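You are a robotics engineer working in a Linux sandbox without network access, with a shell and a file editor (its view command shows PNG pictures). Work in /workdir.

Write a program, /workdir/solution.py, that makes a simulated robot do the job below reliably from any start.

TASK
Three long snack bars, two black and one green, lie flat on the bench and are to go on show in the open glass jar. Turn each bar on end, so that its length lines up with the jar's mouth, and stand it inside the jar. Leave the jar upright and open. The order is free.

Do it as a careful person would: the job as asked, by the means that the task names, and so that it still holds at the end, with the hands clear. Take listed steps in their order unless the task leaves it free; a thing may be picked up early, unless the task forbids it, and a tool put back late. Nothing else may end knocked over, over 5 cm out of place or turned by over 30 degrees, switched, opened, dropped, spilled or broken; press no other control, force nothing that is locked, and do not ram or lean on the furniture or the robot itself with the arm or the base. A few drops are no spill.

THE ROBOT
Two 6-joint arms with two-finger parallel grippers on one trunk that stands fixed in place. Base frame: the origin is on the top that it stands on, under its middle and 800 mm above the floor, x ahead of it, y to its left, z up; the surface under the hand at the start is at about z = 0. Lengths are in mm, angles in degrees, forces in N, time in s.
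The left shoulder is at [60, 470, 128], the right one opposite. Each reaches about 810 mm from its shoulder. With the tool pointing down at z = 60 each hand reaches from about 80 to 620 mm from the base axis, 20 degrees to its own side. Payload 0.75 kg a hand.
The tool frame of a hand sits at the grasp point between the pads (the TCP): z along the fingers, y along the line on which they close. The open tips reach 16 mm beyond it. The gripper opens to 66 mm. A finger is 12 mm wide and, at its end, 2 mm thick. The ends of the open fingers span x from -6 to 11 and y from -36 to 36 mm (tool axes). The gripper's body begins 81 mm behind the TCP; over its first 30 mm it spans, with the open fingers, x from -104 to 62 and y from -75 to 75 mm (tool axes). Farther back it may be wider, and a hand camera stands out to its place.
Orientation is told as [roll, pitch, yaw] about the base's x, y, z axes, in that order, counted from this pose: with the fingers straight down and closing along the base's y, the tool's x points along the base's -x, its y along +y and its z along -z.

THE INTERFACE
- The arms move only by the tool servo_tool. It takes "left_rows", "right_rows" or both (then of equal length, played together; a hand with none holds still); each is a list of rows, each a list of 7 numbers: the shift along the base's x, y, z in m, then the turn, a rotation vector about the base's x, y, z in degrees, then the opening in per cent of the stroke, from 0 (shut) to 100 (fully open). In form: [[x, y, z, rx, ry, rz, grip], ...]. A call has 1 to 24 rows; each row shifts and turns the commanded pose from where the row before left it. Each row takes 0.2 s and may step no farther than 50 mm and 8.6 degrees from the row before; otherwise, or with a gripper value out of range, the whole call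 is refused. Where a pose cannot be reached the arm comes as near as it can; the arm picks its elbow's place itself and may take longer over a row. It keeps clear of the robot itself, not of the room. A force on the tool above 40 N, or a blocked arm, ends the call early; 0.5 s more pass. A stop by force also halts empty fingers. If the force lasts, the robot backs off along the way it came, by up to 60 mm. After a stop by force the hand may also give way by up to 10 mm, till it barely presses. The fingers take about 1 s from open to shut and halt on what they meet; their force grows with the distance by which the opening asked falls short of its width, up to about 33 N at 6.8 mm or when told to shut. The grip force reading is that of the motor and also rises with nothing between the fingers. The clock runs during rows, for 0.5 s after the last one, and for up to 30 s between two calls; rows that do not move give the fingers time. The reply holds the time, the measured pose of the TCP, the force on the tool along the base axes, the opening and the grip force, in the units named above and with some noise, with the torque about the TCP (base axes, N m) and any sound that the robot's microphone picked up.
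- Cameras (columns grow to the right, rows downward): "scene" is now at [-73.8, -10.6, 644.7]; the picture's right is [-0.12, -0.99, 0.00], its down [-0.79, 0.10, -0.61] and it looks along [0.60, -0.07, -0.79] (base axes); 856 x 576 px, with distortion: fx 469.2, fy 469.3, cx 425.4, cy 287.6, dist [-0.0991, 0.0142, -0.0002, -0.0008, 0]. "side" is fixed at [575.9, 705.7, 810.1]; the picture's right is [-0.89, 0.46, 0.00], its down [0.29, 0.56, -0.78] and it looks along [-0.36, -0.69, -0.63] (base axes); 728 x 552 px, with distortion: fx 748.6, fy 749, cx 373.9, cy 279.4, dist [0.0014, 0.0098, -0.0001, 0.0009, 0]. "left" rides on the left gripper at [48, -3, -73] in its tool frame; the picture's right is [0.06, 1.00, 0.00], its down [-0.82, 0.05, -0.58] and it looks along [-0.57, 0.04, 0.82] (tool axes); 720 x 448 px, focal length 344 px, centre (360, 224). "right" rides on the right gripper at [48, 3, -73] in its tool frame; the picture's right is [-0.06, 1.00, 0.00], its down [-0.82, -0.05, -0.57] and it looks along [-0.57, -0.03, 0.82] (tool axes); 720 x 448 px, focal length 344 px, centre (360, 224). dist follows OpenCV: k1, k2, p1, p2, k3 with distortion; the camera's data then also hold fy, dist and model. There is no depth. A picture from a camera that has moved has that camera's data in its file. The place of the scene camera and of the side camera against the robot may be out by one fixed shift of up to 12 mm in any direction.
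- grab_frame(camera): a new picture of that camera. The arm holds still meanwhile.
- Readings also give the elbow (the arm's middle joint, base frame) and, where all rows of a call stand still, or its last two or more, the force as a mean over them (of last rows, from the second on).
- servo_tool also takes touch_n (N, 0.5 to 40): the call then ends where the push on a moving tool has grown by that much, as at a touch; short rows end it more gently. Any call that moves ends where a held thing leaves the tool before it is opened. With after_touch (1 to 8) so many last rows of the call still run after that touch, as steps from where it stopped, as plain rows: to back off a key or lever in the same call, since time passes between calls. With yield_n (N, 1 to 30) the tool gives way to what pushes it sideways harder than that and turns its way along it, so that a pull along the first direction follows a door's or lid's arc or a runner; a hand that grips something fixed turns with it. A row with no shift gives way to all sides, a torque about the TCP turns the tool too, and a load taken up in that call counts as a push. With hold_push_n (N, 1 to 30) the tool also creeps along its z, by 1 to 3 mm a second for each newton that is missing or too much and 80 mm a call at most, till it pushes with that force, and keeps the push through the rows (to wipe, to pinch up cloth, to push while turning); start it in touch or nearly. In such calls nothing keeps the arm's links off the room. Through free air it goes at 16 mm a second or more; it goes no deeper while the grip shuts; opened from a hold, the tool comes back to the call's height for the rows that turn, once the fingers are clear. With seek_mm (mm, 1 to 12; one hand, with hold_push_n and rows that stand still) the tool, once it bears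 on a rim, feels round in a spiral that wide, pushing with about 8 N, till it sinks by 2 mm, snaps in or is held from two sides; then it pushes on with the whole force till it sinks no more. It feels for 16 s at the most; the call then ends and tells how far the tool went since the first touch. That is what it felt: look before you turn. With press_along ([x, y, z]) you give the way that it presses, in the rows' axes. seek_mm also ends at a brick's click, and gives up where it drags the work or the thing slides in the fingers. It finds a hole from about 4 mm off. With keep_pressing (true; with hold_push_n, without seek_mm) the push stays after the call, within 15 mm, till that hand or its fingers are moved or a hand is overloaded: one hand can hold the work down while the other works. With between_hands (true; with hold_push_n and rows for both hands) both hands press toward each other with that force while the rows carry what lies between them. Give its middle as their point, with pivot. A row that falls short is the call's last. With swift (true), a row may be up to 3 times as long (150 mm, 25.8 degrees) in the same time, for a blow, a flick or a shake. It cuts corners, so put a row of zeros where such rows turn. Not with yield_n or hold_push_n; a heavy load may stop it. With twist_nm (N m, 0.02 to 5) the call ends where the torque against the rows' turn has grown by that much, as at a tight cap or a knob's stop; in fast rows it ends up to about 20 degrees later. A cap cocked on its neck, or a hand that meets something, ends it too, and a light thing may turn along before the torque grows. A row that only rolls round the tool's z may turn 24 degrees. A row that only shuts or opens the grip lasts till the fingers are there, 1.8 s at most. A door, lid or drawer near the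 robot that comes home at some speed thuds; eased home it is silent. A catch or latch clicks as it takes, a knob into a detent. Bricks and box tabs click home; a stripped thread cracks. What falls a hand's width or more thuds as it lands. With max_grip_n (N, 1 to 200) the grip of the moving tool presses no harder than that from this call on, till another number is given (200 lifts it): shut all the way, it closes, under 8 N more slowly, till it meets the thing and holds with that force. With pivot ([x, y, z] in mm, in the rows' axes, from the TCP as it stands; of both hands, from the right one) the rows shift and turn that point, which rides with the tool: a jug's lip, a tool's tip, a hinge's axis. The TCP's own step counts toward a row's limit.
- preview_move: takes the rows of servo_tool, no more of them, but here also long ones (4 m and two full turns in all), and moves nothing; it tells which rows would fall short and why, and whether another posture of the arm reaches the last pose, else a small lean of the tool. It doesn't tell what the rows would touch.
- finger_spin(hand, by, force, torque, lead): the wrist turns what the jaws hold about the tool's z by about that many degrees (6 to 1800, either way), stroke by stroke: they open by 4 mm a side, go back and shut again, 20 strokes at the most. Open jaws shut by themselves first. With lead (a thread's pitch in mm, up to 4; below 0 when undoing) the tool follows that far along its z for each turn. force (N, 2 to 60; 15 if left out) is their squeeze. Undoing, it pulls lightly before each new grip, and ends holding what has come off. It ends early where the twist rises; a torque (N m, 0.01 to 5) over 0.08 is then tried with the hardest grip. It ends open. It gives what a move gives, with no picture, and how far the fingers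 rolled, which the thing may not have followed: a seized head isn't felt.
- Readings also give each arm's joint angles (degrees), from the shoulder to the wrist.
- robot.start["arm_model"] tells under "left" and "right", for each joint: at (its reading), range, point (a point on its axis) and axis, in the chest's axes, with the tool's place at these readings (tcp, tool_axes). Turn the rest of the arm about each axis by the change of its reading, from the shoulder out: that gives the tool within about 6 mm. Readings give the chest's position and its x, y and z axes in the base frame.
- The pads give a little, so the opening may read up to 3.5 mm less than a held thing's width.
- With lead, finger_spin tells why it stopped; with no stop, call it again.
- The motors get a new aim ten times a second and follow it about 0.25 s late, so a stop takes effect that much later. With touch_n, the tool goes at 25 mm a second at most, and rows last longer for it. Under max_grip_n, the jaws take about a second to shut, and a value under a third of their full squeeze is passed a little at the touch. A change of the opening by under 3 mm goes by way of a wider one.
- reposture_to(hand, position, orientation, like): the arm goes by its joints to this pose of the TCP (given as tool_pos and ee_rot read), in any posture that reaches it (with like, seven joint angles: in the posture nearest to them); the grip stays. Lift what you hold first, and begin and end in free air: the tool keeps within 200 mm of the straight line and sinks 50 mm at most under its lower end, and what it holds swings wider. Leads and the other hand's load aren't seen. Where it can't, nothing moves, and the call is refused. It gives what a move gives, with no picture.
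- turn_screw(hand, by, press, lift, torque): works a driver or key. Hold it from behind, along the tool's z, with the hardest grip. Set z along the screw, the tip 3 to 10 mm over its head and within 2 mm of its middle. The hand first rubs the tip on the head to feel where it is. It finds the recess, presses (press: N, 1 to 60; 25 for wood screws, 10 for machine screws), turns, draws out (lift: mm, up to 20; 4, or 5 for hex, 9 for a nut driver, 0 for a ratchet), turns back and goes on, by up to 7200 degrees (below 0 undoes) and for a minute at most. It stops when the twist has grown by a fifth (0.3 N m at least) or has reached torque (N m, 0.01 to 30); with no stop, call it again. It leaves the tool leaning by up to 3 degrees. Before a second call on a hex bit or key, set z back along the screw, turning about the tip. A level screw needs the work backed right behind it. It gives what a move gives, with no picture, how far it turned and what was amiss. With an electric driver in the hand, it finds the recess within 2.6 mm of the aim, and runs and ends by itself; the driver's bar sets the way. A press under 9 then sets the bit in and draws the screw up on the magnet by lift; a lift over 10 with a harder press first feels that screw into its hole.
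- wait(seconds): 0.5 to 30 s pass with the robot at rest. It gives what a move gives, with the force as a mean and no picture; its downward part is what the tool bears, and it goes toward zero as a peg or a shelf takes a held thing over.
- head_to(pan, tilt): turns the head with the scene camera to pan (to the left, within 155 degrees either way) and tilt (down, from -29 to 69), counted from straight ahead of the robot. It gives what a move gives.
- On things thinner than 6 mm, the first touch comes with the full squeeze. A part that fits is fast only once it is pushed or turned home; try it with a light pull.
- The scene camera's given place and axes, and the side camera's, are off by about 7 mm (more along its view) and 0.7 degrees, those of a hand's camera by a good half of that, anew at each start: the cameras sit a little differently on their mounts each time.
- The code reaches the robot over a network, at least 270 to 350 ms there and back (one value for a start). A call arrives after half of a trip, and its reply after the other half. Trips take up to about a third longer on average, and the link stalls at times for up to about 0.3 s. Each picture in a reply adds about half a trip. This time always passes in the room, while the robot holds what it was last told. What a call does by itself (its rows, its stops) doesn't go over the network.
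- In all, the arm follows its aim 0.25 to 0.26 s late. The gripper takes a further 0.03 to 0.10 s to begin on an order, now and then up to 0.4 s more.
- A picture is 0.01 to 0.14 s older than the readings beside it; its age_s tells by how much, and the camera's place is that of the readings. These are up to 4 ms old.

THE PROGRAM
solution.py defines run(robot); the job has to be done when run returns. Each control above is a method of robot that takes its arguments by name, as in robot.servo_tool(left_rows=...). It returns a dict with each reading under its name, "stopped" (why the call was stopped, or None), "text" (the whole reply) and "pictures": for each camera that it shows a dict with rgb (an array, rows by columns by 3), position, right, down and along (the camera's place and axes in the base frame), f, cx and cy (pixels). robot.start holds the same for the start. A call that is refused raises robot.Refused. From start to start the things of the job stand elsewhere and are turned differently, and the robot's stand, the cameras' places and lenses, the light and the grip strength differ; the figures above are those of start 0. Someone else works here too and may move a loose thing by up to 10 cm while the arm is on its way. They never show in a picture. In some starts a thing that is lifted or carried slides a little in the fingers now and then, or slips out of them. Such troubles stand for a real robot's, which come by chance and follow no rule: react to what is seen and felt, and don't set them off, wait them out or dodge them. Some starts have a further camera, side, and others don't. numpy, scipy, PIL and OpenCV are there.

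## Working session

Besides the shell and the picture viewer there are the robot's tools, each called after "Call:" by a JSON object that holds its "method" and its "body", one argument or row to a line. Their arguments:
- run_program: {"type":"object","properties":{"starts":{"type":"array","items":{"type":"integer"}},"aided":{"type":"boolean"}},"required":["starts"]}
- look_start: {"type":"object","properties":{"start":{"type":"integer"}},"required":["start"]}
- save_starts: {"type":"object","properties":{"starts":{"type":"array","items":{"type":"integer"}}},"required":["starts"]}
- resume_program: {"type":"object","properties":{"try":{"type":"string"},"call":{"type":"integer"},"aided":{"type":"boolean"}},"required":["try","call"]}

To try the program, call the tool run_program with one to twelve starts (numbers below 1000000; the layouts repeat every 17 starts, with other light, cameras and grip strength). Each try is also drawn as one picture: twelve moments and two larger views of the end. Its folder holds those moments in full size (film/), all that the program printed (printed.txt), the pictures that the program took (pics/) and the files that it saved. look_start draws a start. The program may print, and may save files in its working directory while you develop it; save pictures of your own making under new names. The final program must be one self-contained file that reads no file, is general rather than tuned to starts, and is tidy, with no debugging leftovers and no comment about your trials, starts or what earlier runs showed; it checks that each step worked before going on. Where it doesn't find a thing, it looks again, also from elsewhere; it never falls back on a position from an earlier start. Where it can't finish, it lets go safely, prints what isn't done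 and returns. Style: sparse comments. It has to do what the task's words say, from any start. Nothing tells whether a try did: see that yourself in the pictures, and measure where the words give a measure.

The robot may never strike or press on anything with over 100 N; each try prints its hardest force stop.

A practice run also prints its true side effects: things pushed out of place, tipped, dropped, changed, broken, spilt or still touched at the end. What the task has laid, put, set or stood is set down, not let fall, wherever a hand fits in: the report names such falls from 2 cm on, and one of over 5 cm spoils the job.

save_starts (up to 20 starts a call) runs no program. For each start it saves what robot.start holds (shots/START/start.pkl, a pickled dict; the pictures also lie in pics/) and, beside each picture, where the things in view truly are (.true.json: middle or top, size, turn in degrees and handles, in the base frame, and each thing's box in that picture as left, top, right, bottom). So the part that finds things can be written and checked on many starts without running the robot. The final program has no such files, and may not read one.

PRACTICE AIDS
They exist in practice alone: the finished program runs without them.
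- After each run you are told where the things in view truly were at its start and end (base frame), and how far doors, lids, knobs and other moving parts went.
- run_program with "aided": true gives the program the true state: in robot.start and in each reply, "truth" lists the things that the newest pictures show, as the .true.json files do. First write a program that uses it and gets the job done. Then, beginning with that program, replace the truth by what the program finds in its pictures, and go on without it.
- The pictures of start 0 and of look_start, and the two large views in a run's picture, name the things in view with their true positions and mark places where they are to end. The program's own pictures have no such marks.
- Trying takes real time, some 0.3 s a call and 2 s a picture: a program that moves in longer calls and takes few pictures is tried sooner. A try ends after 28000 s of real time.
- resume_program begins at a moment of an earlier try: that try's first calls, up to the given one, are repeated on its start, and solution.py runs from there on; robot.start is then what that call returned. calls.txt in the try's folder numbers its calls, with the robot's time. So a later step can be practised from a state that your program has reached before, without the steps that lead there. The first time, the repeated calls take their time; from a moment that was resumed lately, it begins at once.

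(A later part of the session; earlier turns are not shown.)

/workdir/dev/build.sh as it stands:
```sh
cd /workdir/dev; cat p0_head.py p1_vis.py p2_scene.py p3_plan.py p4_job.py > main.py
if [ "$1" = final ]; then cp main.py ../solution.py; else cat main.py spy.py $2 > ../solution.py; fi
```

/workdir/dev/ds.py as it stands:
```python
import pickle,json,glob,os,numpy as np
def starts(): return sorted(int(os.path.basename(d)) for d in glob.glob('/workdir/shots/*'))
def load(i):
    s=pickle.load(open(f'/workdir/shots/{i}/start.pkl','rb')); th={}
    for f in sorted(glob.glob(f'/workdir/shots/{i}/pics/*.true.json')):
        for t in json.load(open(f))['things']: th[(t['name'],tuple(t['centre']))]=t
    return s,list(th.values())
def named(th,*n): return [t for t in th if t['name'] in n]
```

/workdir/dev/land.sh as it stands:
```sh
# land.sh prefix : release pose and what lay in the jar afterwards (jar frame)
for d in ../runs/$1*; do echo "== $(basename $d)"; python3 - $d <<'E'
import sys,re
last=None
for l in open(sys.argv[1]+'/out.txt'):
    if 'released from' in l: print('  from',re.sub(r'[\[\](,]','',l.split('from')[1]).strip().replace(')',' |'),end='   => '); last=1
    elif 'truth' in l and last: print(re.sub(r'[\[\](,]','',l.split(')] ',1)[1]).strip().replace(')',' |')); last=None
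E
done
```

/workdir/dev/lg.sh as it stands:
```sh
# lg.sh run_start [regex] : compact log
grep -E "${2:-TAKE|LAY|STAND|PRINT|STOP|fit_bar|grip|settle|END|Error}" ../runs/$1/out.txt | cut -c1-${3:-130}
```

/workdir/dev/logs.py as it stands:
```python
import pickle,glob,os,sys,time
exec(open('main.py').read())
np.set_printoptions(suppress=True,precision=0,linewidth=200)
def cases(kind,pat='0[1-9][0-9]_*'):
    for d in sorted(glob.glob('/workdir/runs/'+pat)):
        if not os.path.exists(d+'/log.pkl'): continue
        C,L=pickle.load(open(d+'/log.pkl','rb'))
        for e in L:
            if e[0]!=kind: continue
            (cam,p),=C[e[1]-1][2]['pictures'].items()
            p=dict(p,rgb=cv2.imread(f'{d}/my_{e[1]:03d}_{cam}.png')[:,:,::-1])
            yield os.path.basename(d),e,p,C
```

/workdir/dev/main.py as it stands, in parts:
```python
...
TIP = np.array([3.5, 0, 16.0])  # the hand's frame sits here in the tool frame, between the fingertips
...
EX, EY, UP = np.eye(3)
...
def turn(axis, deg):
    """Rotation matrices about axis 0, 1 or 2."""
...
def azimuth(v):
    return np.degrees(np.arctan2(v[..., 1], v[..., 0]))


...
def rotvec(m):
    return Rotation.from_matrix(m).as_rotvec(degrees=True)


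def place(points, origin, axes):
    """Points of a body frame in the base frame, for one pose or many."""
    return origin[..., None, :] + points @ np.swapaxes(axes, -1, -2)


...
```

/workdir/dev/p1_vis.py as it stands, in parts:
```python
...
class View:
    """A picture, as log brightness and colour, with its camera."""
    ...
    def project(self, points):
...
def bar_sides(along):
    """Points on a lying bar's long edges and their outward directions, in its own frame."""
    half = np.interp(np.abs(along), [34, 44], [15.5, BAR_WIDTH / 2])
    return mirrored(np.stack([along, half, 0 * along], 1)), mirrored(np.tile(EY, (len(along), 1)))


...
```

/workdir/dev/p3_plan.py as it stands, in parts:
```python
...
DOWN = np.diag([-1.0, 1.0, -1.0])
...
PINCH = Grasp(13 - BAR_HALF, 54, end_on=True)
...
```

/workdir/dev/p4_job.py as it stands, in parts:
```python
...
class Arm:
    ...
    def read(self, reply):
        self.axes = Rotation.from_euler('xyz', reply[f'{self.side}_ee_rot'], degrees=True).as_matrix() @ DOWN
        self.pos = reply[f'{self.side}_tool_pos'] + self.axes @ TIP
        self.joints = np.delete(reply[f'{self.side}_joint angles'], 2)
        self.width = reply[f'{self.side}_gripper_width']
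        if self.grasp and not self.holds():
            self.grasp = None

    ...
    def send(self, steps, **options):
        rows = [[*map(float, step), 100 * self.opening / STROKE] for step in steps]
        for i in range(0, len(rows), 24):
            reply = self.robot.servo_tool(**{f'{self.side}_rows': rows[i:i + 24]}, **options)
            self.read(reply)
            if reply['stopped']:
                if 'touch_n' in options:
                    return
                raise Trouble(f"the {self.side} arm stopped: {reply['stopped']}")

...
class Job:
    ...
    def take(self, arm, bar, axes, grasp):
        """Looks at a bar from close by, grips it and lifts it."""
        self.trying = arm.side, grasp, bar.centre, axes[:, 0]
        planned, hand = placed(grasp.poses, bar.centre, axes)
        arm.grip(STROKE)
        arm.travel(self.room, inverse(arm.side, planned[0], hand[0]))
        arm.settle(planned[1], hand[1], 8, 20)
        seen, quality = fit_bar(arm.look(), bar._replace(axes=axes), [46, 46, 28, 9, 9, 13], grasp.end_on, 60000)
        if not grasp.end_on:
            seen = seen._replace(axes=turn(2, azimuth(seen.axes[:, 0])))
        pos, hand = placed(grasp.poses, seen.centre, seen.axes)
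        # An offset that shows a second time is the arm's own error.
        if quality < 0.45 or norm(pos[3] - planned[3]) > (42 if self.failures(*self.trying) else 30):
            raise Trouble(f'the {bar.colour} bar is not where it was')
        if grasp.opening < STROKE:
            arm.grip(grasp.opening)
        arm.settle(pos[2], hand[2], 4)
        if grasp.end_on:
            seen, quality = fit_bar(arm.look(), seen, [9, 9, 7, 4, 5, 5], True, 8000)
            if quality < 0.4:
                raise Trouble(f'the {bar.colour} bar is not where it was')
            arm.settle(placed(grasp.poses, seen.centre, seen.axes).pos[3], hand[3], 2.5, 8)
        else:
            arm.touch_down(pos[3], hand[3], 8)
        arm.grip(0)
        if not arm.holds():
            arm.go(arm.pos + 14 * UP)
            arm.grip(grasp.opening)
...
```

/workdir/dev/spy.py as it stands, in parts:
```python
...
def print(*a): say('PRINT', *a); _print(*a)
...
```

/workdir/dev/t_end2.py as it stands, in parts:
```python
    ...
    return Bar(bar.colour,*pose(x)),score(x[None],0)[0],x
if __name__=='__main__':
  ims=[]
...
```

```bash
cd /workdir/dev && sed -i 's/\[46, 46, 28, 9, 9, 13\]/[46, 46, 28, 8, 9, 13]/; s/if quality < 0.45 or norm/if quality < 0.5 or norm/; s/            if quality < 0.4:/            if quality < 0.5:/' p4_job.py && sh build.sh && python3 fake.py 11 14 15 16 4 3 6 9
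```

```text
11 OK 712 13 r:b(0,15,66) >[ 410. -400.]@-45 r:b S0 r:b(0,-5,66) >[ 290. -280.]@-30 r:b S0 l:g(0,-5,66) >[290.  40.]@-150 r:g S0
14 OK 517 6 l:b S0 l:b S0 l:g(0,-25,66) >[250. 120.]@180 l:g S0
15 OK 499 8 r:b S0 r:b S0 l:g(0,-5,66) >[290.   0.]@-60 r:g S0
16 OK 486 7 l:b S270 l:g S270 l:b(0,-5,66) >[410. 120.]@-165 l:b S270
4 OK 502 7 r:b S0 r:b S0 l:g(-22,-5,66) >[170. -40.]@-60 r:g S0
3 OK 519 7 r:g S0 r:b S0 r:b(0,-25,66) >[ 450. -360.]@150 r:b S0
6 OK 507 7 r:b S10 r:b S10 l:g(-22,-5,66) >[370.  40.]@-90 r:g S10
9 OK 511 7 r:b S0 r:b S0 l:g(0,-5,66) >[330.  40.]@-75 r:g S0
```

Call:
{"method": "run_program", "body": {
  "starts": [11,14,15,16,4,3,9],
  "aided": true
}}

```text
start 11: the program ran to its end; ended at 528 s after 198 calls; force stops 0; side effects: none; picture: runs/019_start11/film.png
truly, at the start (base frame, mm): sesame bar middle [220.0, -351.0, 10.0], turned -57.0 degrees; glass storage jar middle [308.0, -126.0, 82.0], turned 72.0 degrees; pea stick pack middle [121.0, 29.0, 10.0], turned 171.0 degrees; sesame bar middle [395.0, -422.0, 10.0], turned 65.0 degrees; spray bottle trigger middle [403.0, 700.0, 225.0], turned to -0.0 degrees (shut 0.0, open 20.0); purple tub lid middle [370.0, 322.0, 64.0], turned -90.0 degrees; green tub lid middle [230.0, 322.0, 64.0], turned -90.0 degrees; sweet scoop middle [300.0, 457.0, 21.0], turned 2.0 degrees; tongs middle [326.0, 540.0, 15.0], turned 0.0 degrees; tub with the purple lid middle [370.0, 322.0, 33.0], turned -90.0 degrees; tub with the green lid middle [230.0, 322.0, 33.0], turned -90.0 degrees; spray bottle middle [440.0, 700.0, 135.0], turned 0.0 degrees; steel mixing bowl middle [580.0, 352.0, 40.0], turned -90.0 degrees; top drawer middle [241.0, 498.0, -112.0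], slid to 0.0 (shut 0.0, open 695.0); tub with the white lid middle [606.0, 170.0, 463.0], turned -90.0 degrees
truly, at the end (base frame, mm): sesame bar middle [309.0, -116.0, 66.0], turned 115.0 degrees; glass storage jar middle [307.0, -129.0, 82.0], turned 70.0 degrees; pea stick pack middle [295.0, -134.0, 66.0], turned -62.0 degrees; sesame bar middle [332.0, -115.0, 66.0], turned -65.0 degrees; spray bottle trigger middle [403.0, 700.0, 225.0], turned to -0.0 degrees (shut 0.0, open 20.0); purple tub lid middle [370.0, 322.0, 64.0], turned -90.0 degrees; green tub lid middle [230.0, 322.0, 64.0], turned -90.0 degrees; shop scale middle [370.0, -680.0, 210.0], turned -90.0 degrees; sweet scoop middle [300.0, 457.0, 21.0], turned 2.0 degrees; tongs middle [326.0, 540.0, 15.0], turned 0.0 degrees; tub with the purple lid middle [370.0, 322.0, 33.0], turned -90.0 degrees; tub with the green lid middle [230.0, 322.0, 33.0], turned -90.0 degrees; spray bottle middle [440.0, 700.0, 135.0], turned 0.0 degrees; shop scale tare button middle [226.0, -740.0, 64.0], slid to -0.0 (shut 0.0, open 2.0); tub with the white lid middle [606.0, 170.0, 463.0], turned -90.0 degrees; steel mixing bowl middle [580.0, 352.0, 40.0], turned -90.0 degrees
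truly, parts that move: spray bottle trigger turns from 0 (shut) to 20 (open) degrees: -0 at the start, -0 to -0 on the way, -0 at the end; top drawer slides from 0 (shut) to 695 (open) mm: 0 at the start, 0 to 0 on the way, 0 at the end; shop scale tare button slides from 0 (shut) to 2 (open) mm: -0 at the start, -0 to -0 on the way, -0 at the end
the right arm stopped: stopped in row 10 (right hand): the held thing left the tool; the commanded pose is now the measured one

start 14: the program ran to its end; ended at 320 s after 127 calls; force stops 0; side effects: none; picture: runs/019_start14/film.png
truly, at the start (base frame, mm): sesame bar middle [177.0, 80.0, 10.0], turned -113.0 degrees; glass storage jar middle [382.0, 220.0, 82.0], turned -16.0 degrees; pea stick pack middle [113.0, 307.0, 10.0], turned -30.0 degrees; sesame bar middle [305.0, -98.0, 10.0], turned -102.0 degrees; power key of the label printer middle [280.0, -582.0, 89.0], slid to -0.0 (shut 0.0, open 2.0); green sweets key of the label printer middle [280.0, -620.0, 89.0], slid to -0.0 (shut 0.0, open 2.0); shop scale tare button middle [226.0, -390.0, 64.0], slid to -0.0 (shut 0.0, open 2.0); lid of the label printer middle [374.0, -620.0, 92.0], turned to -0.0 degrees (shut 0.0, open 105.0); shop scale middle [370.0, -330.0, 210.0], turned -90.0 degrees; purple sweets key of the label printer middle [280.0, -658.0, 89.0], slid to -0.0 (shut 0.0, open 2.0); label printer middle [323.0, -620.0, 44.0], turned -90.0 degrees; tub with the white lid middle [606.0, 520.0, 463.0], turned -90.0 degrees; purple tub lid middle [283.0, 630.0, 64.0], turned -90.0 degrees; shop scale plug middle [718.0, -480.0, 160.0], turned -90.0 degrees; lid middle [550.0, 220.0, 13.0], turned -90.0 degrees
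truly, at the end (base frame, mm): sesame bar middle [413.0, 225.0, 67.0], turned 91.0 degrees; glass storage jar middle [383.0, 225.0, 82.0], turned -16.0 degrees; pea stick pack middle [372.0, 223.0, 67.0], turned 91.0 degrees; sesame bar middle [392.0, 224.0, 67.0], turned 91.0 degrees; power key of the label printer middle [280.0, -582.0, 89.0], slid to -0.0 (shut 0.0, open 2.0); green sweets key of the label printer middle [280.0, -620.0, 89.0], slid to -0.0 (shut 0.0, open 2.0); shop scale tare button middle [226.0, -390.0, 64.0], slid to -0.0 (shut 0.0, open 2.0); lid of the label printer middle [374.0, -620.0, 92.0], turned to -0.0 degrees (shut 0.0, open 105.0); shop scale middle [370.0, -330.0, 210.0], turned -90.0 degrees; purple sweets key of the label printer middle [280.0, -658.0, 89.0], slid to -0.0 (shut 0.0, open 2.0); tub with the white lid middle [606.0, 520.0, 463.0], turned -90.0 degrees; purple tub lid middle [283.0, 630.0, 64.0], turned -90.0 degrees; label printer middle [323.0, -620.0, 44.0], turned -90.0 degrees; green tub lid middle [143.0, 630.0, 64.0], turned -90.0 degrees; tub with the purple lid middle [283.0, 630.0, 33.0], turned -90.0 degrees; tub with the green lid middle [143.0, 630.0, 33.0], turned -90.0 degrees
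truly, parts that move: power key of the label printer slides from 0 (shut) to 2 (open) mm: -0 at the start, -0 to -0 on the way, -0 at the end; green sweets key of the label printer slides from 0 (shut) to 2 (open) mm: -0 at the start, -0 to -0 on the way, -0 at the end; shop scale tare button slides from 0 (shut) to 2 (open) mm: -0 at the start, -0 to -0 on the way, -0 at the end; lid of the label printer turns from 0 (shut) to 105 (open) degrees: -0 at the start, -0 to -0 on the way, -0 at the end; purple sweets key of the label printer slides from 0 (shut) to 2 (open) mm: -0 at the start, -0 to -0 on the way, -0 at the end

start 15: the program ran to its end; ended at 353 s after 127 calls; force stops 0; side effects: none; picture: runs/019_start15/film.png
truly, at the start (base frame, mm): sesame bar middle [168.0, -232.0, 10.0], turned 92.0 degrees; glass storage jar middle [196.0, -145.0, 82.0], turned -88.0 degrees; pea stick pack middle [304.0, 88.0, 10.0], turned -133.0 degrees; sesame bar middle [437.0, -391.0, 10.0], turned 25.0 degrees; stock card middle [586.0, 530.0, 430.0], turned -90.0 degrees; ink pad middle [606.0, 375.0, 438.0], turned -90.0 degrees; sweet scoop middle [300.0, 377.0, 21.0], turned 2.0 degrees; tongs middle [326.0, 590.0, 15.0], turned 0.0 degrees; shop scale middle [370.0, -630.0, 210.0], turned -90.0 degrees; purple tub lid middle [370.0, 242.0, 64.0], turned -90.0 degrees; green tub lid middle [230.0, 242.0, 64.0], turned -90.0 degrees; tub with the purple lid middle [370.0, 242.0, 33.0], turned -90.0 degrees; tub with the green lid middle [230.0, 242.0, 33.0], turned -90.0 degrees; shop scale tare button middle [226.0, -690.0, 64.0], slid to -0.0 (shut 0.0, open 2.0); spray bottle middle [440.0, 750.0, 135.0], turned 0.0 degrees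; tub with the white lid middle [606.0, 220.0, 463.0], turned -90.0 degrees
truly, at the end (base frame, mm): sesame bar middle [203.0, -143.0, 67.0], turned -77.0 degrees; glass storage jar middle [193.0, -141.0, 82.0], turned -82.0 degrees; pea stick pack middle [183.0, -153.0, 67.0], turned -77.0 degrees; sesame bar middle [223.0, -139.0, 67.0], turned -77.0 degrees; shop scale middle [370.0, -630.0, 210.0], turned -90.0 degrees; sweet scoop middle [300.0, 377.0, 21.0], turned 2.0 degrees; shop scale tare button middle [226.0, -690.0, 64.0], slid to -0.0 (shut 0.0, open 2.0); tongs middle [326.0, 590.0, 15.0], turned 0.0 degrees; purple tub lid middle [370.0, 242.0, 64.0], turned -90.0 degrees; green tub lid middle [230.0, 242.0, 64.0], turned -90.0 degrees; tub with the purple lid middle [370.0, 242.0, 33.0], turned -90.0 degrees; spray bottle middle [440.0, 750.0, 135.0], turned 0.0 degrees; tub with the green lid middle [230.0, 242.0, 33.0], turned -90.0 degrees
truly, parts that move: shop scale tare button slides from 0 (shut) to 2 (open) mm: -0 at the start, -0 to -0 on the way, -0 at the end
the black bar is not where it was

start 16: the program ran to its end; ended at 706 s after 205 calls; force stops 0; side effects: none; picture: runs/019_start16/film.png
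truly, at the start (base frame, mm): sesame bar middle [163.0, 130.0, 10.0], turned -116.0 degrees; glass storage jar middle [179.0, 283.0, 82.0], turned 23.0 degrees; pea stick pack middle [242.0, 436.0, 10.0], turned 128.0 degrees; sesame bar middle [413.0, 103.0, 10.0], turned 2.0 degrees; power key of the label printer middle [280.0, -482.0, 89.0], slid to -0.0 (shut 0.0, open 2.0); green sweets key of the label printer middle [280.0, -520.0, 89.0], slid to -0.0 (shut 0.0, open 2.0); lid of the label printer middle [374.0, -520.0, 92.0], turned to -0.0 degrees (shut 0.0, open 105.0); purple sweets key of the label printer middle [280.0, -558.0, 89.0], slid to -0.0 (shut 0.0, open 2.0); label roll middle [372.0, -520.0, 61.0], turned -90.0 degrees; label printer middle [323.0, -520.0, 44.0], turned -90.0 degrees; shop scale tare button middle [226.0, -290.0, 64.0], slid to -0.0 (shut 0.0, open 2.0); shop scale middle [370.0, -230.0, 210.0], turned -90.0 degrees; lid middle [550.0, 320.0, 13.0], turned -90.0 degrees; label printer cord middle [609.0, -571.0, 24.0]
truly, at the end (base frame, mm): sesame bar middle [176.0, 250.0, 67.0], turned -1.0 degrees; glass storage jar middle [177.0, 283.0, 82.0], turned 23.0 degrees; pea stick pack middle [185.0, 270.0, 67.0], turned -1.0 degrees; sesame bar middle [440.0, 108.0, 15.0], turned -4.0 degrees; lid middle [550.0, 320.0, 13.0], turned -90.0 degrees; power key of the label printer middle [280.0, -482.0, 89.0], slid to -0.0 (shut 0.0, open 2.0); green sweets key of the label printer middle [280.0, -520.0, 89.0], slid to -0.0 (shut 0.0, open 2.0); lid of the label printer middle [374.0, -520.0, 92.0], turned to -0.0 degrees (shut 0.0, open 105.0); purple sweets key of the label printer middle [280.0, -558.0, 89.0], slid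 to -0.0 (shut 0.0, open 2.0); label roll middle [372.0, -520.0, 61.0], turned -90.0 degrees; label printer middle [323.0, -520.0, 44.0], turned -90.0 degrees; shop scale tare button middle [226.0, -290.0, 64.0], slid to -0.0 (shut 0.0, open 2.0); shop scale middle [370.0, -230.0, 210.0], turned -90.0 degrees; label printer cord middle [609.0, -571.0, 24.0]
truly, parts that move: power key of the label printer slides from 0 (shut) to 2 (open) mm: -0 at the start, -0 to -0 on the way, -0 at the end; green sweets key of the label printer slides from 0 (shut) to 2 (open) mm: -0 at the start, -0 to -0 on the way, -0 at the end; lid of the label printer turns from 0 (shut) to 105 (open) degrees: -0 at the start, -0 to -0 on the way, -0 at the end; purple sweets key of the label printer slides from 0 (shut) to 2 (open) mm: -0 at the start, -0 to -0 on the way, -0 at the end; shop scale tare button slides from 0 (shut) to 2 (open) mm: -0 at the start, -0 to -0 on the way, -0 at the end
the left arm stopped: stopped in row 6 (left hand): the held thing left the tool; the commanded pose is now the measured one
the black bar is not where it was
the black bar is not where it was
the black bar is not where it was
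the black bar is not where it was
the black bar is not where it was
the black bar is not where it was
the black bar is not where it was
the black bar is not where it was
the black bar is not where it was
the black bar is not where it was
the black bar is not where it was
the black bar is not where it was
the black bar is not where it was
the black bar is not where it was
the black bar is not where it was
the black bar is not where it was
the black bar is not where it was
not in the jar: ['black']

start 4: the program ran to its end; ended at 359 s after 140 calls; force stops 0; side effects: none; picture: runs/019_start4/film.png
truly, at the start (base frame, mm): sesame bar middle [176.0, -141.0, 10.0], turned 120.0 degrees; glass storage jar middle [320.0, -23.0, 82.0], turned -117.0 degrees; pea stick pack middle [278.0, 184.0, 10.0], turned -151.0 degrees; sesame bar middle [415.0, -388.0, 10.0], turned 76.0 degrees; purple tub lid middle [370.0, 367.0, 64.0], turned -90.0 degrees; green tub lid middle [230.0, 367.0, 64.0], turned -90.0 degrees; sweet scoop middle [300.0, 502.0, 21.0], turned 2.0 degrees; ink pad middle [606.0, 375.0, 438.0], turned -90.0 degrees; tub with the purple lid middle [370.0, 367.0, 33.0], turned -90.0 degrees; tub with the green lid middle [230.0, 367.0, 33.0], turned -90.0 degrees; tongs middle [326.0, 590.0, 15.0], turned 0.0 degrees; spray bottle middle [440.0, 750.0, 135.0], turned 0.0 degrees; steel mixing bowl middle [580.0, 397.0, 40.0], turned -90.0 degrees; tub with the white lid middle [606.0, 220.0, 463.0], turned -90.0 degrees; white tub lid middle [606.0, 220.0, 494.0], turned -90.0 degrees; top drawer middle [241.0, 548.0, -112.0], slid to 0.0 (shut 0.0, open 695.0)
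truly, at the end (base frame, mm): sesame bar middle [328.0, -13.0, 66.0], turned -75.0 degrees; glass storage jar middle [324.0, -20.0, 82.0], turned -116.0 degrees; pea stick pack middle [304.0, -17.0, 64.0], turned -76.0 degrees; sesame bar middle [348.0, -9.0, 66.0], turned -76.0 degrees; ink pad middle [606.0, 375.0, 438.0], turned -90.0 degrees; purple tub lid middle [370.0, 367.0, 64.0], turned -90.0 degrees; shop scale middle [370.0, -630.0, 210.0], turned -90.0 degrees; green tub lid middle [230.0, 367.0, 64.0], turned -90.0 degrees; sweet scoop middle [300.0, 502.0, 21.0], turned 2.0 degrees; tub with the purple lid middle [370.0, 367.0, 33.0], turned -90.0 degrees; tub with the green lid middle [230.0, 367.0, 33.0], turned -90.0 degrees; shop scale tare button middle [226.0, -690.0, 64.0], slid to -0.0 (shut 0.0, open 2.0); tongs middle [326.0, 590.0, 15.0], turned 0.0 degrees; tub with the white lid middle [606.0, 220.0, 463.0], turned -90.0 degrees; white tub lid middle [606.0, 220.0, 494.0], turned -90.0 degrees; spray bottle middle [440.0, 750.0, 135.0], turned 0.0 degrees
truly, parts that move: top drawer slides from 0 (shut) to 695 (open) mm: 0 at the start, 0 to 0 on the way, 0 at the end; shop scale tare button slides from 0 (shut) to 2 (open) mm: -0 at the start, -0 to -0 on the way, -0 at the end; spray bottle trigger turns from 0 (shut) to 20 (open) degrees: -0 at the start, -0 to -0 on the way, -0 at the end; second drawer slides from 0 (shut) to 695 (open) mm: 0 at the start, 0 to 0 on the way, 0 at the end
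the right arm stopped: stopped in row 6 (right hand): the held thing left the tool; the commanded pose is now the measured one

start 3: the program ran to its end; ended at 317 s after 122 calls; force stops 0; side effects: none; picture: runs/019_start3/film.png
truly, at the start (base frame, mm): sesame bar middle [126.0, -337.0, 10.0], turned 52.0 degrees; glass storage jar middle [206.0, -105.0, 82.0], turned 22.0 degrees; pea stick pack middle [313.0, 64.0, 10.0], turned -147.0 degrees; sesame bar middle [342.0, -365.0, 10.0], turned 147.0 degrees; stock card middle [586.0, 530.0, 430.0], turned -90.0 degrees; spray bottle trigger middle [403.0, 750.0, 225.0], turned to -0.0 degrees (shut 0.0, open 20.0); sweet scoop middle [300.0, 411.0, 21.0], turned 2.0 degrees; ink pad middle [606.0, 375.0, 438.0], turned -90.0 degrees; green tub lid middle [230.0, 276.0, 64.0], turned -90.0 degrees; purple tub lid middle [370.0, 276.0, 64.0], turned -90.0 degrees; tongs middle [326.0, 590.0, 15.0], turned 0.0 degrees; tub with the green lid middle [230.0, 276.0, 33.0], turned -90.0 degrees; tub with the purple lid middle [370.0, 276.0, 33.0], turned -90.0 degrees; spray bottle middle [440.0, 750.0, 135.0], turned 0.0 degrees; tub with the white lid middle [606.0, 220.0, 463.0], turned -90.0 degrees; white tub lid middle [606.0, 220.0, 494.0], turned -90.0 degrees
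truly, at the end (base frame, mm): sesame bar middle [213.0, -109.0, 65.0], turned -88.0 degrees; glass storage jar middle [207.0, -111.0, 82.0], turned 23.0 degrees; pea stick pack middle [234.0, -109.0, 66.0], turned -88.0 degrees; sesame bar middle [192.0, -105.0, 65.0], turned -88.0 degrees; stock card middle [586.0, 530.0, 430.0], turned -90.0 degrees; spray bottle trigger middle [403.0, 750.0, 225.0], turned to -0.0 degrees (shut 0.0, open 20.0); sweet scoop middle [300.0, 411.0, 21.0], turned 2.0 degrees; shop scale middle [370.0, -630.0, 210.0], turned -90.0 degrees; ink pad middle [606.0, 375.0, 438.0], turned -90.0 degrees; green tub lid middle [230.0, 276.0, 64.0], turned -90.0 degrees; purple tub lid middle [370.0, 276.0, 64.0], turned -90.0 degrees; tongs middle [326.0, 590.0, 15.0], turned 0.0 degrees; tub with the green lid middle [230.0, 276.0, 33.0], turned -90.0 degrees; tub with the purple lid middle [370.0, 276.0, 33.0], turned -90.0 degrees; shop scale tare button middle [226.0, -690.0, 64.0], slid to -0.0 (shut 0.0, open 2.0); spray bottle middle [440.0, 750.0, 135.0], turned 0.0 degrees
truly, parts that move: spray bottle trigger turns from 0 (shut) to 20 (open) degrees: -0 at the start, -0 to -0 on the way, -0 at the end; shop scale tare button slides from 0 (shut) to 2 (open) mm: -0 at the start, -0 to -0 on the way, -0 at the end; left bench cupboard door turns from 0 (shut) to 108 (open) degrees: 0 at the start, 0 to 0 on the way, 0 at the end

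start 9: the program ran to its end; ended at 381 s after 148 calls; force stops 0; side effects: none; picture: runs/019_start9/film.png
truly, at the start (base frame, mm): sesame bar middle [187.0, -222.0, 10.0], turned 98.0 degrees; glass storage jar middle [213.0, -105.0, 82.0], turned 18.0 degrees; pea stick pack middle [394.0, 85.0, 10.0], turned 109.0 degrees; sesame bar middle [390.0, -298.0, 10.0], turned -86.0 degrees; sweet scoop middle [300.0, 413.0, 21.0], turned 2.0 degrees; purple tub lid middle [370.0, 278.0, 64.0], turned -90.0 degrees; green tub lid middle [230.0, 278.0, 64.0], turned -90.0 degrees; tongs middle [326.0, 640.0, 15.0], turned 0.0 degrees; spray bottle trigger middle [404.0, 800.0, 225.0], turned to -0.0 degrees (shut 0.0, open 20.0); tub with the purple lid middle [370.0, 278.0, 33.0], turned -90.0 degrees; tub with the green lid middle [230.0, 278.0, 33.0], turned -90.0 degrees; tub with the white lid middle [606.0, 270.0, 463.0], turned -90.0 degrees; shop scale middle [370.0, -580.0, 210.0], turned -90.0 degrees; spray bottle middle [440.0, 800.0, 135.0], turned 0.0 degrees; steel mixing bowl middle [580.0, 308.0, 40.0], turned -90.0 degrees; shop scale tare button middle [226.0, -640.0, 64.0], slid to -0.0 (shut 0.0, open 2.0)
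truly, at the end (base frame, mm): sesame bar middle [204.0, -103.0, 59.0], turned -101.0 degrees; glass storage jar middle [212.0, -107.0, 82.0], turned 17.0 degrees; pea stick pack middle [185.0, -103.0, 83.0], turned 83.0 degrees; sesame bar middle [233.0, -112.0, 64.0], turned 79.0 degrees; shop scale middle [370.0, -580.0, 210.0], turned -90.0 degrees; shop scale tare button middle [226.0, -640.0, 64.0], slid to -0.0 (shut 0.0, open 2.0); sweet scoop middle [300.0, 413.0, 21.0], turned 2.0 degrees; purple tub lid middle [370.0, 278.0, 64.0], turned -90.0 degrees; green tub lid middle [230.0, 278.0, 64.0], turned -90.0 degrees; tub with the white lid middle [606.0, 270.0, 463.0], turned -90.0 degrees; spray bottle trigger middle [404.0, 800.0, 225.0], turned to -0.0 degrees (shut 0.0, open 20.0); tongs middle [326.0, 640.0, 15.0], turned 0.0 degrees; tub with the purple lid middle [370.0, 278.0, 33.0], turned -90.0 degrees; tub with the green lid middle [230.0, 278.0, 33.0], turned -90.0 degrees; power key of the label printer middle [280.0, -832.0, 89.0], slid to -0.0 (shut 0.0, open 2.0); spray bottle middle [440.0, 800.0, 135.0], turned 0.0 degrees
truly, parts that move: spray bottle trigger turns from 0 (shut) to 20 (open) degrees: -0 at the start, -0 to -0 on the way, -0 at the end; shop scale tare button slides from 0 (shut) to 2 (open) mm: -0 at the start, -0 to -0 on the way, -0 at the end; power key of the label printer slides from 0 (shut) to 2 (open) mm: -0 at the start, -0 to -0 on the way, -0 at the end
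the fingers missed the green bar
```

```bash
cd /workdir/dev && sh land.sh 019; sh lg.sh 019_start16 'TAKE|LAY|STAND|PRINT|STOP|fit_bar|grip|SURVEY|truth|find_bars' 190 | sed -n 22,50p; grep -h -B3 -A5 STOP ../runs/019_start{11,4}/out.txt | grep -E "STOP|truth|grip" | cut -c1-200
```

```text
== 019_start11
  from 25 4 72 1 82 |   => 28 6 66 4 79 |
  from 3 0 89 5 77 | 28 6 66 4 79 |   => 7 12 66 1 79 | 28 6 66 5 79 |
  from 8 12 66 1 79 | -16 0 104 1 77 | 28 5 66 4 79 |   => 6 12 66 5 77 | -13 -1 66 8 77 | 28 5 66 5 79 |
== 019_start14
  from 25 1 80 3 78 |   => 27 4 66 7 76 |
  from 30 1 67 2 80 | 11 -1 91 2 85 |   => 29 1 67 3 80 | 9 0 67 3 80 |
  from 30 0 67 1 81 | -9 -1 98 1 87 | 9 -1 67 1 81 |   => 30 0 67 1 81 | -11 -2 67 1 81 | 9 -1 67 1 81 |
== 019_start15
  from 26 -3 81 3 83 |   => 31 0 67 21 84 |
  from 7 -2 91 2 83 | 30 0 68 21 84 |   => 9 -2 67 11 83 | 30 1 67 19 83 |
  from 10 -3 67 12 82 | -9 -4 104 4 87 | 30 1 68 15 82 |   => 10 -2 67 13 81 | -10 -12 67 13 79 | 30 2 67 13 82 |
== 019_start16
  from 26 2 76 6 81 |   => 29 4 67 -3 81 |
  from 33 0 67 0 85 | 15 1 89 0 86 |   => 33 -1 67 -1 86 | 13 8 67 -1 85 |
== 019_start3
  from 23 1 77 -1 80 |   => 27 2 66 1 77 |
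  from 5 1 90 -5 79 | 27 2 66 1 77 |   => 6 2 66 3 75 | 28 2 66 2 76 |
  from 6 2 66 3 75 | 28 2 66 2 76 | -21 2 101 -3 72 |   => 6 2 65 2 74 | 27 2 66 2 76 | -15 6 65 2 74 |
== 019_start4
  from 24 7 78 1 80 |   => 24 11 66 5 79 |
  from 5 1 90 -3 80 | 24 11 66 5 79 |   => 3 7 66 16 75 | 24 11 66 16 76 |
  from 4 7 66 15 76 | -14 2 97 1 83 | 24 10 66 15 76 |   => 4 7 66 15 76 | -20 3 64 14 71 | 24 11 66 14 76 |
== 019_start9
  from 17 -2 76 3 75 |   => 19 -6 64 -8 70 |
  from 3 -1 90 -3 80 | 20 -6 64 -7 71 |   => -9 3 58 -12 58 | 20 -6 64 -11 70 |
  from -8 3 58 -11 58 | -19 0 101 3 77 | 21 -5 64 -11 71 |   => -8 4 59 -11 59 | -27 4 83 -7 76 | 21 -5 64 -11 71 |
[65] TAKE left black [409. 102.] 91 0 -5 66.0
[71]   fit_bar [-3.4  1.3 -3.9] [ 0.6 -0.1  1.1] 0.84
[77] STOP touch
[78] STOP touch
[79]   grip 0 32.9 [407.7  99.1   2.5] [-1.8, 2.3, -0.3]
[80] STOP stopped in row 6 (left hand): the held thing left the tool; the commanded pose is now the measured one
[80] PRINT the left arm stopped: stopped in row 6 (left hand): the held thing left the tool; the commanded pose is now the measured one
[83]   find_bars [(0.79, 'b', [436.0, 108.0]), (0.57, 'b', [200.0, 279.0]), (0.56, 'b', [-117.0, 334.0])]
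[83] SURVEY [176.4 282.2   0. ] [('b', 436, 108, 78)] inside 2
[83]   truth [('ses', [176, 250, 67], 89, 86), ('gla', [177, 283, 82], 113, 0), ('pea', [185, 270, 67], 89, 85), ('ses', [440, 108, 15], 86, 58)] [([33, -1, 67], -1, 86), ([13, 8, 67], -1, 8
[83] TAKE left black [436. 108.] -102 0 -5 66.0
[87]   fit_bar [  2.4   4.8 -27.2] [-8.5  4.2 13.3] 0.31
[87] PRINT the black bar is not where it was
[90]   find_bars [(0.8, 'b', [436.0, 108.0]), (0.57, 'b', [198.0, 278.0]), (0.56, 'b', [-117.0, 334.0])]
[90] SURVEY [176.8 281.4   0. ] [('b', 436, 108, 78)] inside 2
[90]   truth [('ses', [176, 250, 67], 89, 86), ('gla', [177, 283, 82], 113, 0), ('pea', [185, 270, 67], 89, 85), ('ses', [440, 108, 15], 86, 58)] [([33, -1, 67], -1, 86), ([13, 8, 67], -1, 8
[90] TAKE left black [436. 108.] 78 0 -5 66.0
[95]   fit_bar [ -0.3  10.4 -24.8] [7.4 9.4 5.8] 0.35
[95] PRINT the black bar is not where it was
[98]   find_bars [(0.79, 'b', [434.0, 107.0]), (0.57, 'b', [198.0, 278.0]), (0.56, 'b', [-117.0, 334.0])]
[98] SURVEY [176.6 281.3   0. ] [('b', 434, 107, 80)] inside 2
[98]   truth [('ses', [176, 250, 67], 89, 86), ('gla', [177, 283, 82], 113, 0), ('pea', [185, 270, 67], 89, 85), ('ses', [440, 108, 15], 86, 58)] [([33, -1, 67], -1, 86), ([13, 8, 67], -1, 8
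[98] TAKE left black [434. 107.] 80 -22 -5 66.0
[102]   fit_bar [  2.1   9.3 -28. ] [6.1 9.2 4. ] 0.34
[102] PRINT the black bar is not where it was
[105]   find_bars [(0.79, 'b', [436.0, 108.0]), (0.57, 'b', [200.0, 279.0]), (0.56, 'b', [-117.0, 334.0])]
[105] SURVEY [177.  281.4   0. ] [('b', 436, 108, 78)] inside 2
[105]   truth [('ses', [176, 250, 67], 89, 86), ('gla', [177, 283, 82], 113, 0), ('pea', [185, 270, 67], 89, 85), ('ses', [440, 108, 15], 86, 58)] [([33, -1, 67], -1, 86), ([13, 8, 67], -1, 
[105] TAKE left black [436. 108.] -102 -22 -5 66.0
[3]   truth [('ses', [220, -351, 10], 33, 0), ('gla', [308, -126, 82], 162, 0), ('pea', [121, 29, 10], 81, 0), ('ses', [395, -422, 10], 155, 0)] 
[10] STOP touch
[11] STOP touch
[12]   grip 0 33.8 [ 370.9 -416.8    2. ] [1.7, 1.3, 0.4]
[18] STOP touch
[22]   truth [('ses', [220, -351, 10], 33, 0), ('gla', [308, -126, 82], 162, 0), ('pea', [121, 29, 10], 81, 0), ('ses', [413, -402, 10], 139, 0)] 
[32]   grip 0 33.2 [ 381.3 -373.2   11.1] [-0.3, -0.7, 4.5]
[34] STOP stopped in row 10 (right hand): the held thing left the tool; the commanded pose is now the measured one
[36]   truth [('ses', [202, -349, 10], 60, 0), ('gla', [308, -126, 82], 162, 0), ('pea', [121, 29, 10], 81, 0), ('ses', [328, -331, 10], 163, 0)] 
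[44] STOP touch
[45]   grip 0 33.1 [ 326.8 -332.8    1.3] [-0.2, 0.3, 0.9]
[51] STOP touch
[56]   truth [('ses', [202, -349, 10], 60, 0), ('gla', [308, -126, 82], 162, 0), ('pea', [121, 29, 10], 81, 0), ('ses', [414, -400, 10], 152, 0)] 
[91]   truth [('ses', [202, -349, 10], 60, 0), ('gla', [307, -128, 82], 161, 0), ('pea', [121, 29, 10], 81, 0), ('ses', [331, -113, 66], 24, 79)] [([28, 6, 66], 4, 79)]
[98] STOP touch
[99]   grip 0 33.4 [ 201.5 -353.9    2.4] [-0.1, 0.2, 0.2]
[105] STOP touch
[109]   truth [('ses', [291, -280, 10], 151, 0), ('gla', [307, -128, 82], 161, 0), ('pea', [121, 29, 10], 81, 0), ('ses', [331, -113, 66], 24, 79)] [([28, 6, 66], 4, 79)]
[144]   truth [('ses', [310, -115, 66], 21, 79), ('gla', [308, -129, 82], 160, 0), ('pea', [121, 29, 10], 81, 0), ('ses', [332, -114, 66], 25, 79)] [([7, 12, 66], 1, 79), ([28, 6, 66], 5, 79)]
[152] STOP touch
[153]   grip 0 33.1 [116.5  27.2   4.3] [-1.2, 11.9, 1.2]
[158] STOP touch
[159] STOP touch
[163]   truth [('ses', [310, -115, 66], 21, 79), ('gla', [308, -129, 82], 160, 0), ('pea', [290, 43, 10], 30, 0), ('ses', [332, -114, 66], 25, 79)] [([7, 12, 66], 1, 79), ([28, 6, 66], 5, 79)]
[74]   truth [('ses', [327, -13, 66], 16, 75), ('gla', [324, -20, 82], 154, 0), ('pea', [278, 184, 10], 119, 0), ('ses', [348, -9, 66], 16, 76)] [([3, 7, 66], 16, 75), ([24, 11, 66], 16, 76)]
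[82] STOP touch
[83]   grip 0 33.3 [279.6 194.9   3.2] [-3.6, 4.3, 1.3]
[88] STOP touch
[92]   truth [('ses', [327, -13, 66], 16, 75), ('gla', [324, -20, 82], 154, 0), ('pea', [168, -49, 10], 116, 0), ('ses', [348, -9, 66], 16, 76)] [([3, 7, 66], 16, 75), ([24, 11, 66], 16, 76)]
[103]   grip 0 33.0 [186.4 -97.4   1.2] [4.5, 2.4, 3.4]
[104] STOP stopped in row 6 (right hand): the held thing left the tool; the commanded pose is now the measured one
[107]   truth [('ses', [327, -13, 66], 16, 75), ('gla', [324, -20, 82], 154, 0), ('pea', [173, -60, 10], 126, 0), ('ses', [348, -9, 66], 16, 76)] [([3, 7, 66], 16, 75), ([24, 11, 66], 16, 76)]
```

```bash
cd /workdir/dev && python3 - <<'E'
from logs import *
ims=[]
for n,c in ((71,'left'),(87,'left'),(95,'left')):
    im=cv2.imread(f'../runs/019_start16/my_{n:03d}_{c}.png'); ims.append(im[0:400,200:520])
im=cv2.imread('../runs/019_start16/my_083_scene.png'); 
C,L=pickle.load(open('../runs/019_start16/log.pkl','rb')); p=C[82][2]['pictures']['scene']; v=View(dict(p,rgb=im[:,:,::-1])); u=v.project(np.array([440,108,15.])).astype(int)
ims.append(cv2.resize(im[u[1]-50:u[1]+50,u[0]-60:u[0]+60],None,fx=4,fy=4,interpolation=cv2.INTER_CUBIC))
cv2.imwrite('../pics/z.png',np.hstack(ims))
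print([t for t in C[82][2]['truth'] if 'sesame' in t['name']][-1])
E
```

```text
{'name': 'sesame bar', 'centre': [440.0, 108.0, 15.0], 'size': [34.0, 125.0, 20.0], 'yaw': -4.0, 'tilt': 58, 'foot_top_z': [-5.0, 35.0]}
```

View /workdir/pics/z.png

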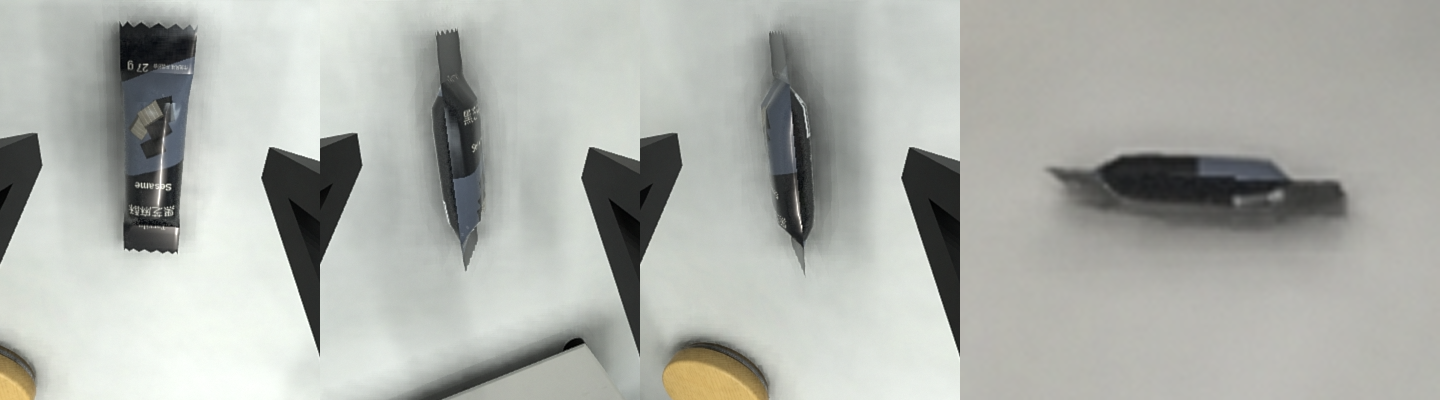

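```bash
cd /workdir/dev && cat > t_hold.py <<'E'
from logs import *
def held(pat):
    for d in sorted(glob.glob('/workdir/runs/'+pat)):
        C,L=pickle.load(open(d+'/log.pkl','rb'))
        J=[e for e in L if e[0]=='jar']
        for k,e in enumerate(J):
            _,n,pos,axes,m0,a0,(m,a,q)=e
            if k%4!=0 or k+3>=len(J): continue
            out=[]
            for e in J[k:k+4]:
                n=e[1]; (cam,p),=C[n-1][2]['pictures'].items(); p=dict(p,rgb=cv2.imread(f'{d}/my_{n:03d}_{cam}.png')[:,:,::-1])
                r=next(c[2] for c in C[n-1::-1] if c[0]=='servo_tool')
                A=Rotation.from_euler('xyz',r[cam+'_ee_rot'],degrees=True).as_matrix()@DOWN; P=r[cam+'_tool_pos']+A@TIP
                T=[t for t in C[n-1][2]['truth'] if t['name'][:5] in('sesam','pea s')]; t=max(T,key=lambda t:t['centre'][2]) if T else None
                jar=[t for t in C[n-1][2]['truth'] if t['name'][:5]=='glass']
                out.append(dict(n=n,p=p,view=View(p,e[2],e[3]),P=P,A=A,t=t,jar=jar and jar[0],mouth=e[6][0],axes=a,side=cam))
            yield os.path.basename(d),out
if __name__=='__main__':
    ims=[]
    for name,o in held('019*'):
        s=o[3]; t=s['t']; B=s['axes'].T@s['A']@PINCH.load.axes
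        tilt=np.degrees(np.arctan2(-B[2,0],-B[0,0]))
        c=s['axes'].T@(s['P']+s['A']@PINCH.load.pos-s['mouth'])
        az=turn(2,azimuth(s['axes'][:,0])); ct=az.T@(np.array(t['centre'])-s['jar']['centre']-82*UP)
        print(name,s['n'],t['name'][:3],'tilt believed %.0f true %d'%(tilt,t['tilt']),'centre error',ct-c)
        s=o[0]; im=s['p']['rgb'][:,:,::-1].copy()
        pts=np.concatenate([bar_sides(np.linspace(-62,62,25))[0],np.linspace([36,-8,9],[36,8,9],5)])
        for u in s['view'].project(place(pts,s['P']+s['A']@PINCH.load.pos,s['A']@PINCH.load.axes)): cv2.circle(im,tuple(u.round().astype(int).tolist()),2,(0,0,255),-1)
        im=im[130:400,260:460].copy(); cv2.putText(im,f"{name[9:]} {o[3]['n']} {t['tilt']-tilt:+.0f}",(3,14),0,.5,(0,0,255),1); ims.append(im)
    while len(ims)%7: ims.append(ims[0]*0)
    cv2.imwrite('/workdir/pics/z.png',np.vstack([np.hstack(ims[k:k+7]) for k in range(0,len(ims),7)]))
E
python3 t_hold.py
```

```text
019_start11 80 ses tilt believed 83 true 83 centre error [-1.  2.  1.]
019_start11 133 ses tilt believed 84 true 79 centre error [-4. -1.  1.]
019_start11 187 pea tilt believed 84 true 80 centre error [-4. -1.  1.]
019_start14 26 ses tilt believed 83 true 81 centre error [-3.  1.  2.]
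019_start14 63 ses tilt believed 84 true 87 centre error [ 5. -0.  2.]
019_start14 116 pea tilt believed 84 true 90 centre error [ 5. -1. -1.]
019_start15 25 ses tilt believed 83 true 84 centre error [ 1. -2.  3.]
019_start15 65 ses tilt believed 84 true 85 centre error [-1. -3. -1.]
019_start15 116 pea tilt believed 84 true 89 centre error [ 1. -3.  1.]
019_start16 21 ses tilt believed 83 true 82 centre error [-1.  1. -1.]
019_start16 55 pea tilt believed 84 true 87 centre error [ 2.  1. -0.]
019_start3 22 pea tilt believed 83 true 82 centre error [-3. -0.  2.]
019_start3 57 ses tilt believed 84 true 82 centre error [-3.  0.  2.]
019_start3 111 ses tilt believed 84 true 76 centre error [-5.  0.  3.]
019_start4 28 ses tilt believed 83 true 82 centre error [1. 5. 0.]
019_start4 63 ses tilt believed 84 true 82 centre error [-4.  0.  2.]
019_start4 129 pea tilt believed 84 true 88 centre error [ 2.  0. -1.]
019_start9 29 ses tilt believed 83 true 77 centre error [-6. -2.  1.]
019_start9 62 ses tilt believed 84 true 82 centre error [-4.  0.  2.]
019_start9 137 pea tilt believed 84 true 82 centre error [-3. -1.  1.]
```

View /workdir/pics/z.png

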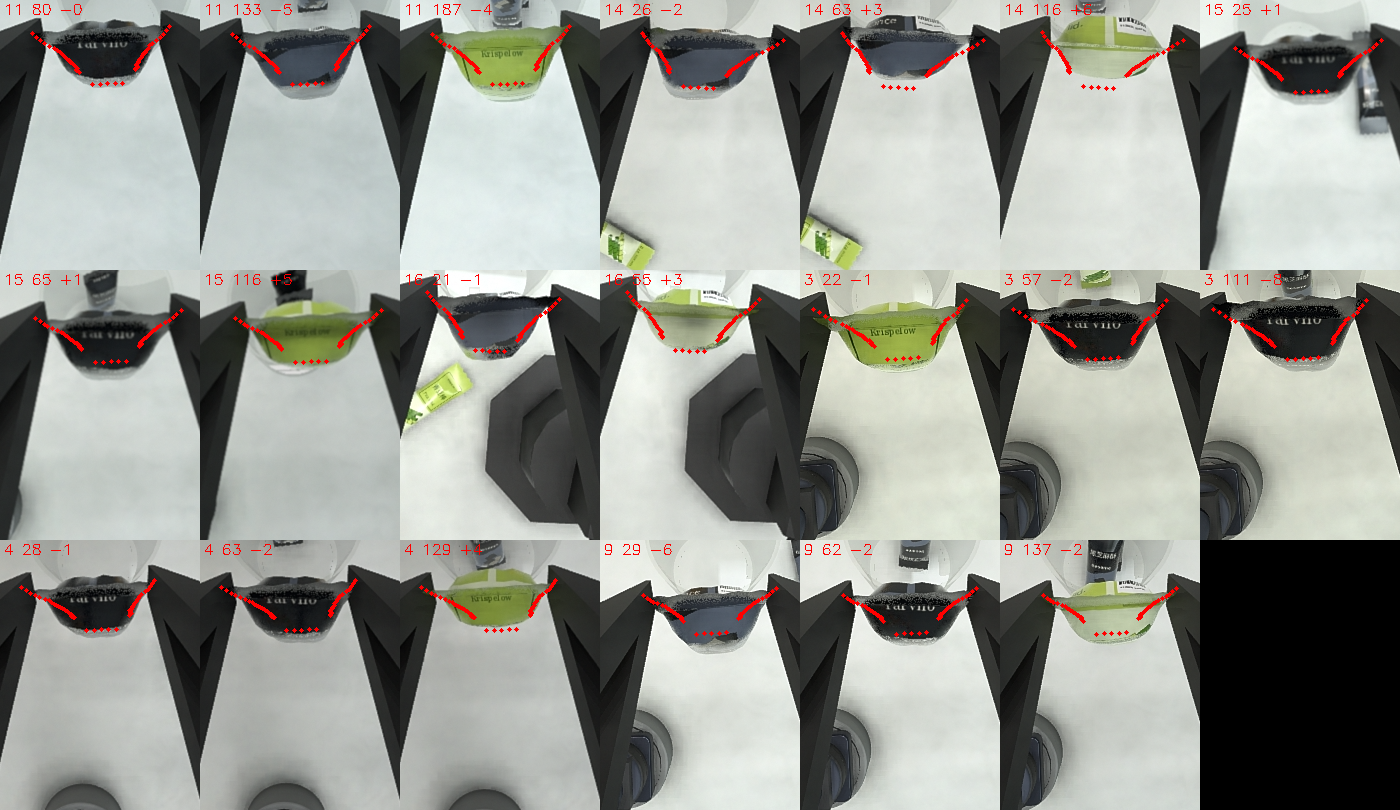

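```bash
cd /workdir/dev && cat > t_lean.py <<'E'
from t_hold import *
np.set_printoptions(precision=1)
last=None
for name,o in held('01[89]*'):
    if name!=last: print('\n'+name,end=' '); last=name
    s=o[3]; t=s['t']; B=s['axes'].T@s['A']@PINCH.load.axes
    tilt=np.degrees(np.arctan2(-B[2,0],-B[0,0]))
    az=turn(2,azimuth(s['axes'][:,0])); lean=rotvec(az.T@s['axes'])
    print('|',s['side'][0],t['name'][0],'%4.0f'%azimuth(s['axes'][:,0]),'%5.1f %5.1f'%tuple(lean[:2]),'err %+3.0f'%(t['tilt']-tilt),end=' ')
E
python3 t_lean.py
```

```text
018_start0 | r s    0   3.6   3.7 err  -4 | r s    0   4.1   3.0 err  -3 | r p    0  -5.7  -8.1 err +13 
018_start1 | l s -140   2.8  -2.8 err  -2 | l s -140   2.5  -2.6 err  -3 | l p -140   2.1  -2.2 err  -3 
018_start2 | r s   10  -0.2  -2.2 err  -3 | r s   10  -0.3  -1.0 err  +0 | r p   10  -0.5  -2.8 err  +1 
018_start3 | r p   -0   1.2  -0.7 err  -2 | r s   -0   1.4  -0.9 err  -2 | r s    0   3.0   7.8 err  -7 
018_start6 | r s   10  -2.5  -1.6 err  -2 | r s   10   0.0   0.0 err  +1 | r p   10  -1.7   4.2 err  -6 
018_start7 | r s    0   2.3   1.3 err  -2 | r p    0   1.9   1.4 err  -5 | r s    0   0.0   0.0 err  -2 
018_start8 | r s    0  -1.5  -5.2 err  -1 | r s    0  -1.2  -4.5 err  +0 | r p    0  -0.5  -4.5 err  -1 
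018_start9 | r s    0  -0.4  -0.0 err  -4 | r s   -0  -0.5  -0.0 err  -2 | r p   -0  -0.2   0.4 err  -3 
019_start11 | r s   20   0.8   1.0 err  -0 | r s   20  -0.1   1.0 err  -5 | r p   20  -0.1   1.1 err  -4 
019_start14 | l s   -0   1.5  -2.9 err  -2 | l s   -0   1.8  -3.0 err  +3 | l p   -0   1.7  -2.4 err  +6 
019_start15 | r s    0   0.0   0.0 err  +1 | r s    0   0.0   0.0 err  +1 | r p    0   0.0   0.0 err  +5 
019_start16 | l s  -90   1.1  -4.9 err  -1 | l p  -90   1.1  -4.9 err  +3 
019_start3 | r p   -0   0.8  -1.0 err  -1 | r s   -0   0.4  -0.4 err  -2 | r s    0   2.1   4.2 err  -8 
019_start4 | r s   -0   1.5  -2.4 err  -1 | r s   -0   1.5  -2.8 err  -2 | r p   -0   1.7  -2.6 err  +4 
019_start9 | r s   -0  -0.7   0.1 err  -6 | r s    0  -0.4   0.2 err  -2 | r p    0  -0.8  -0.3 err  -2 
```

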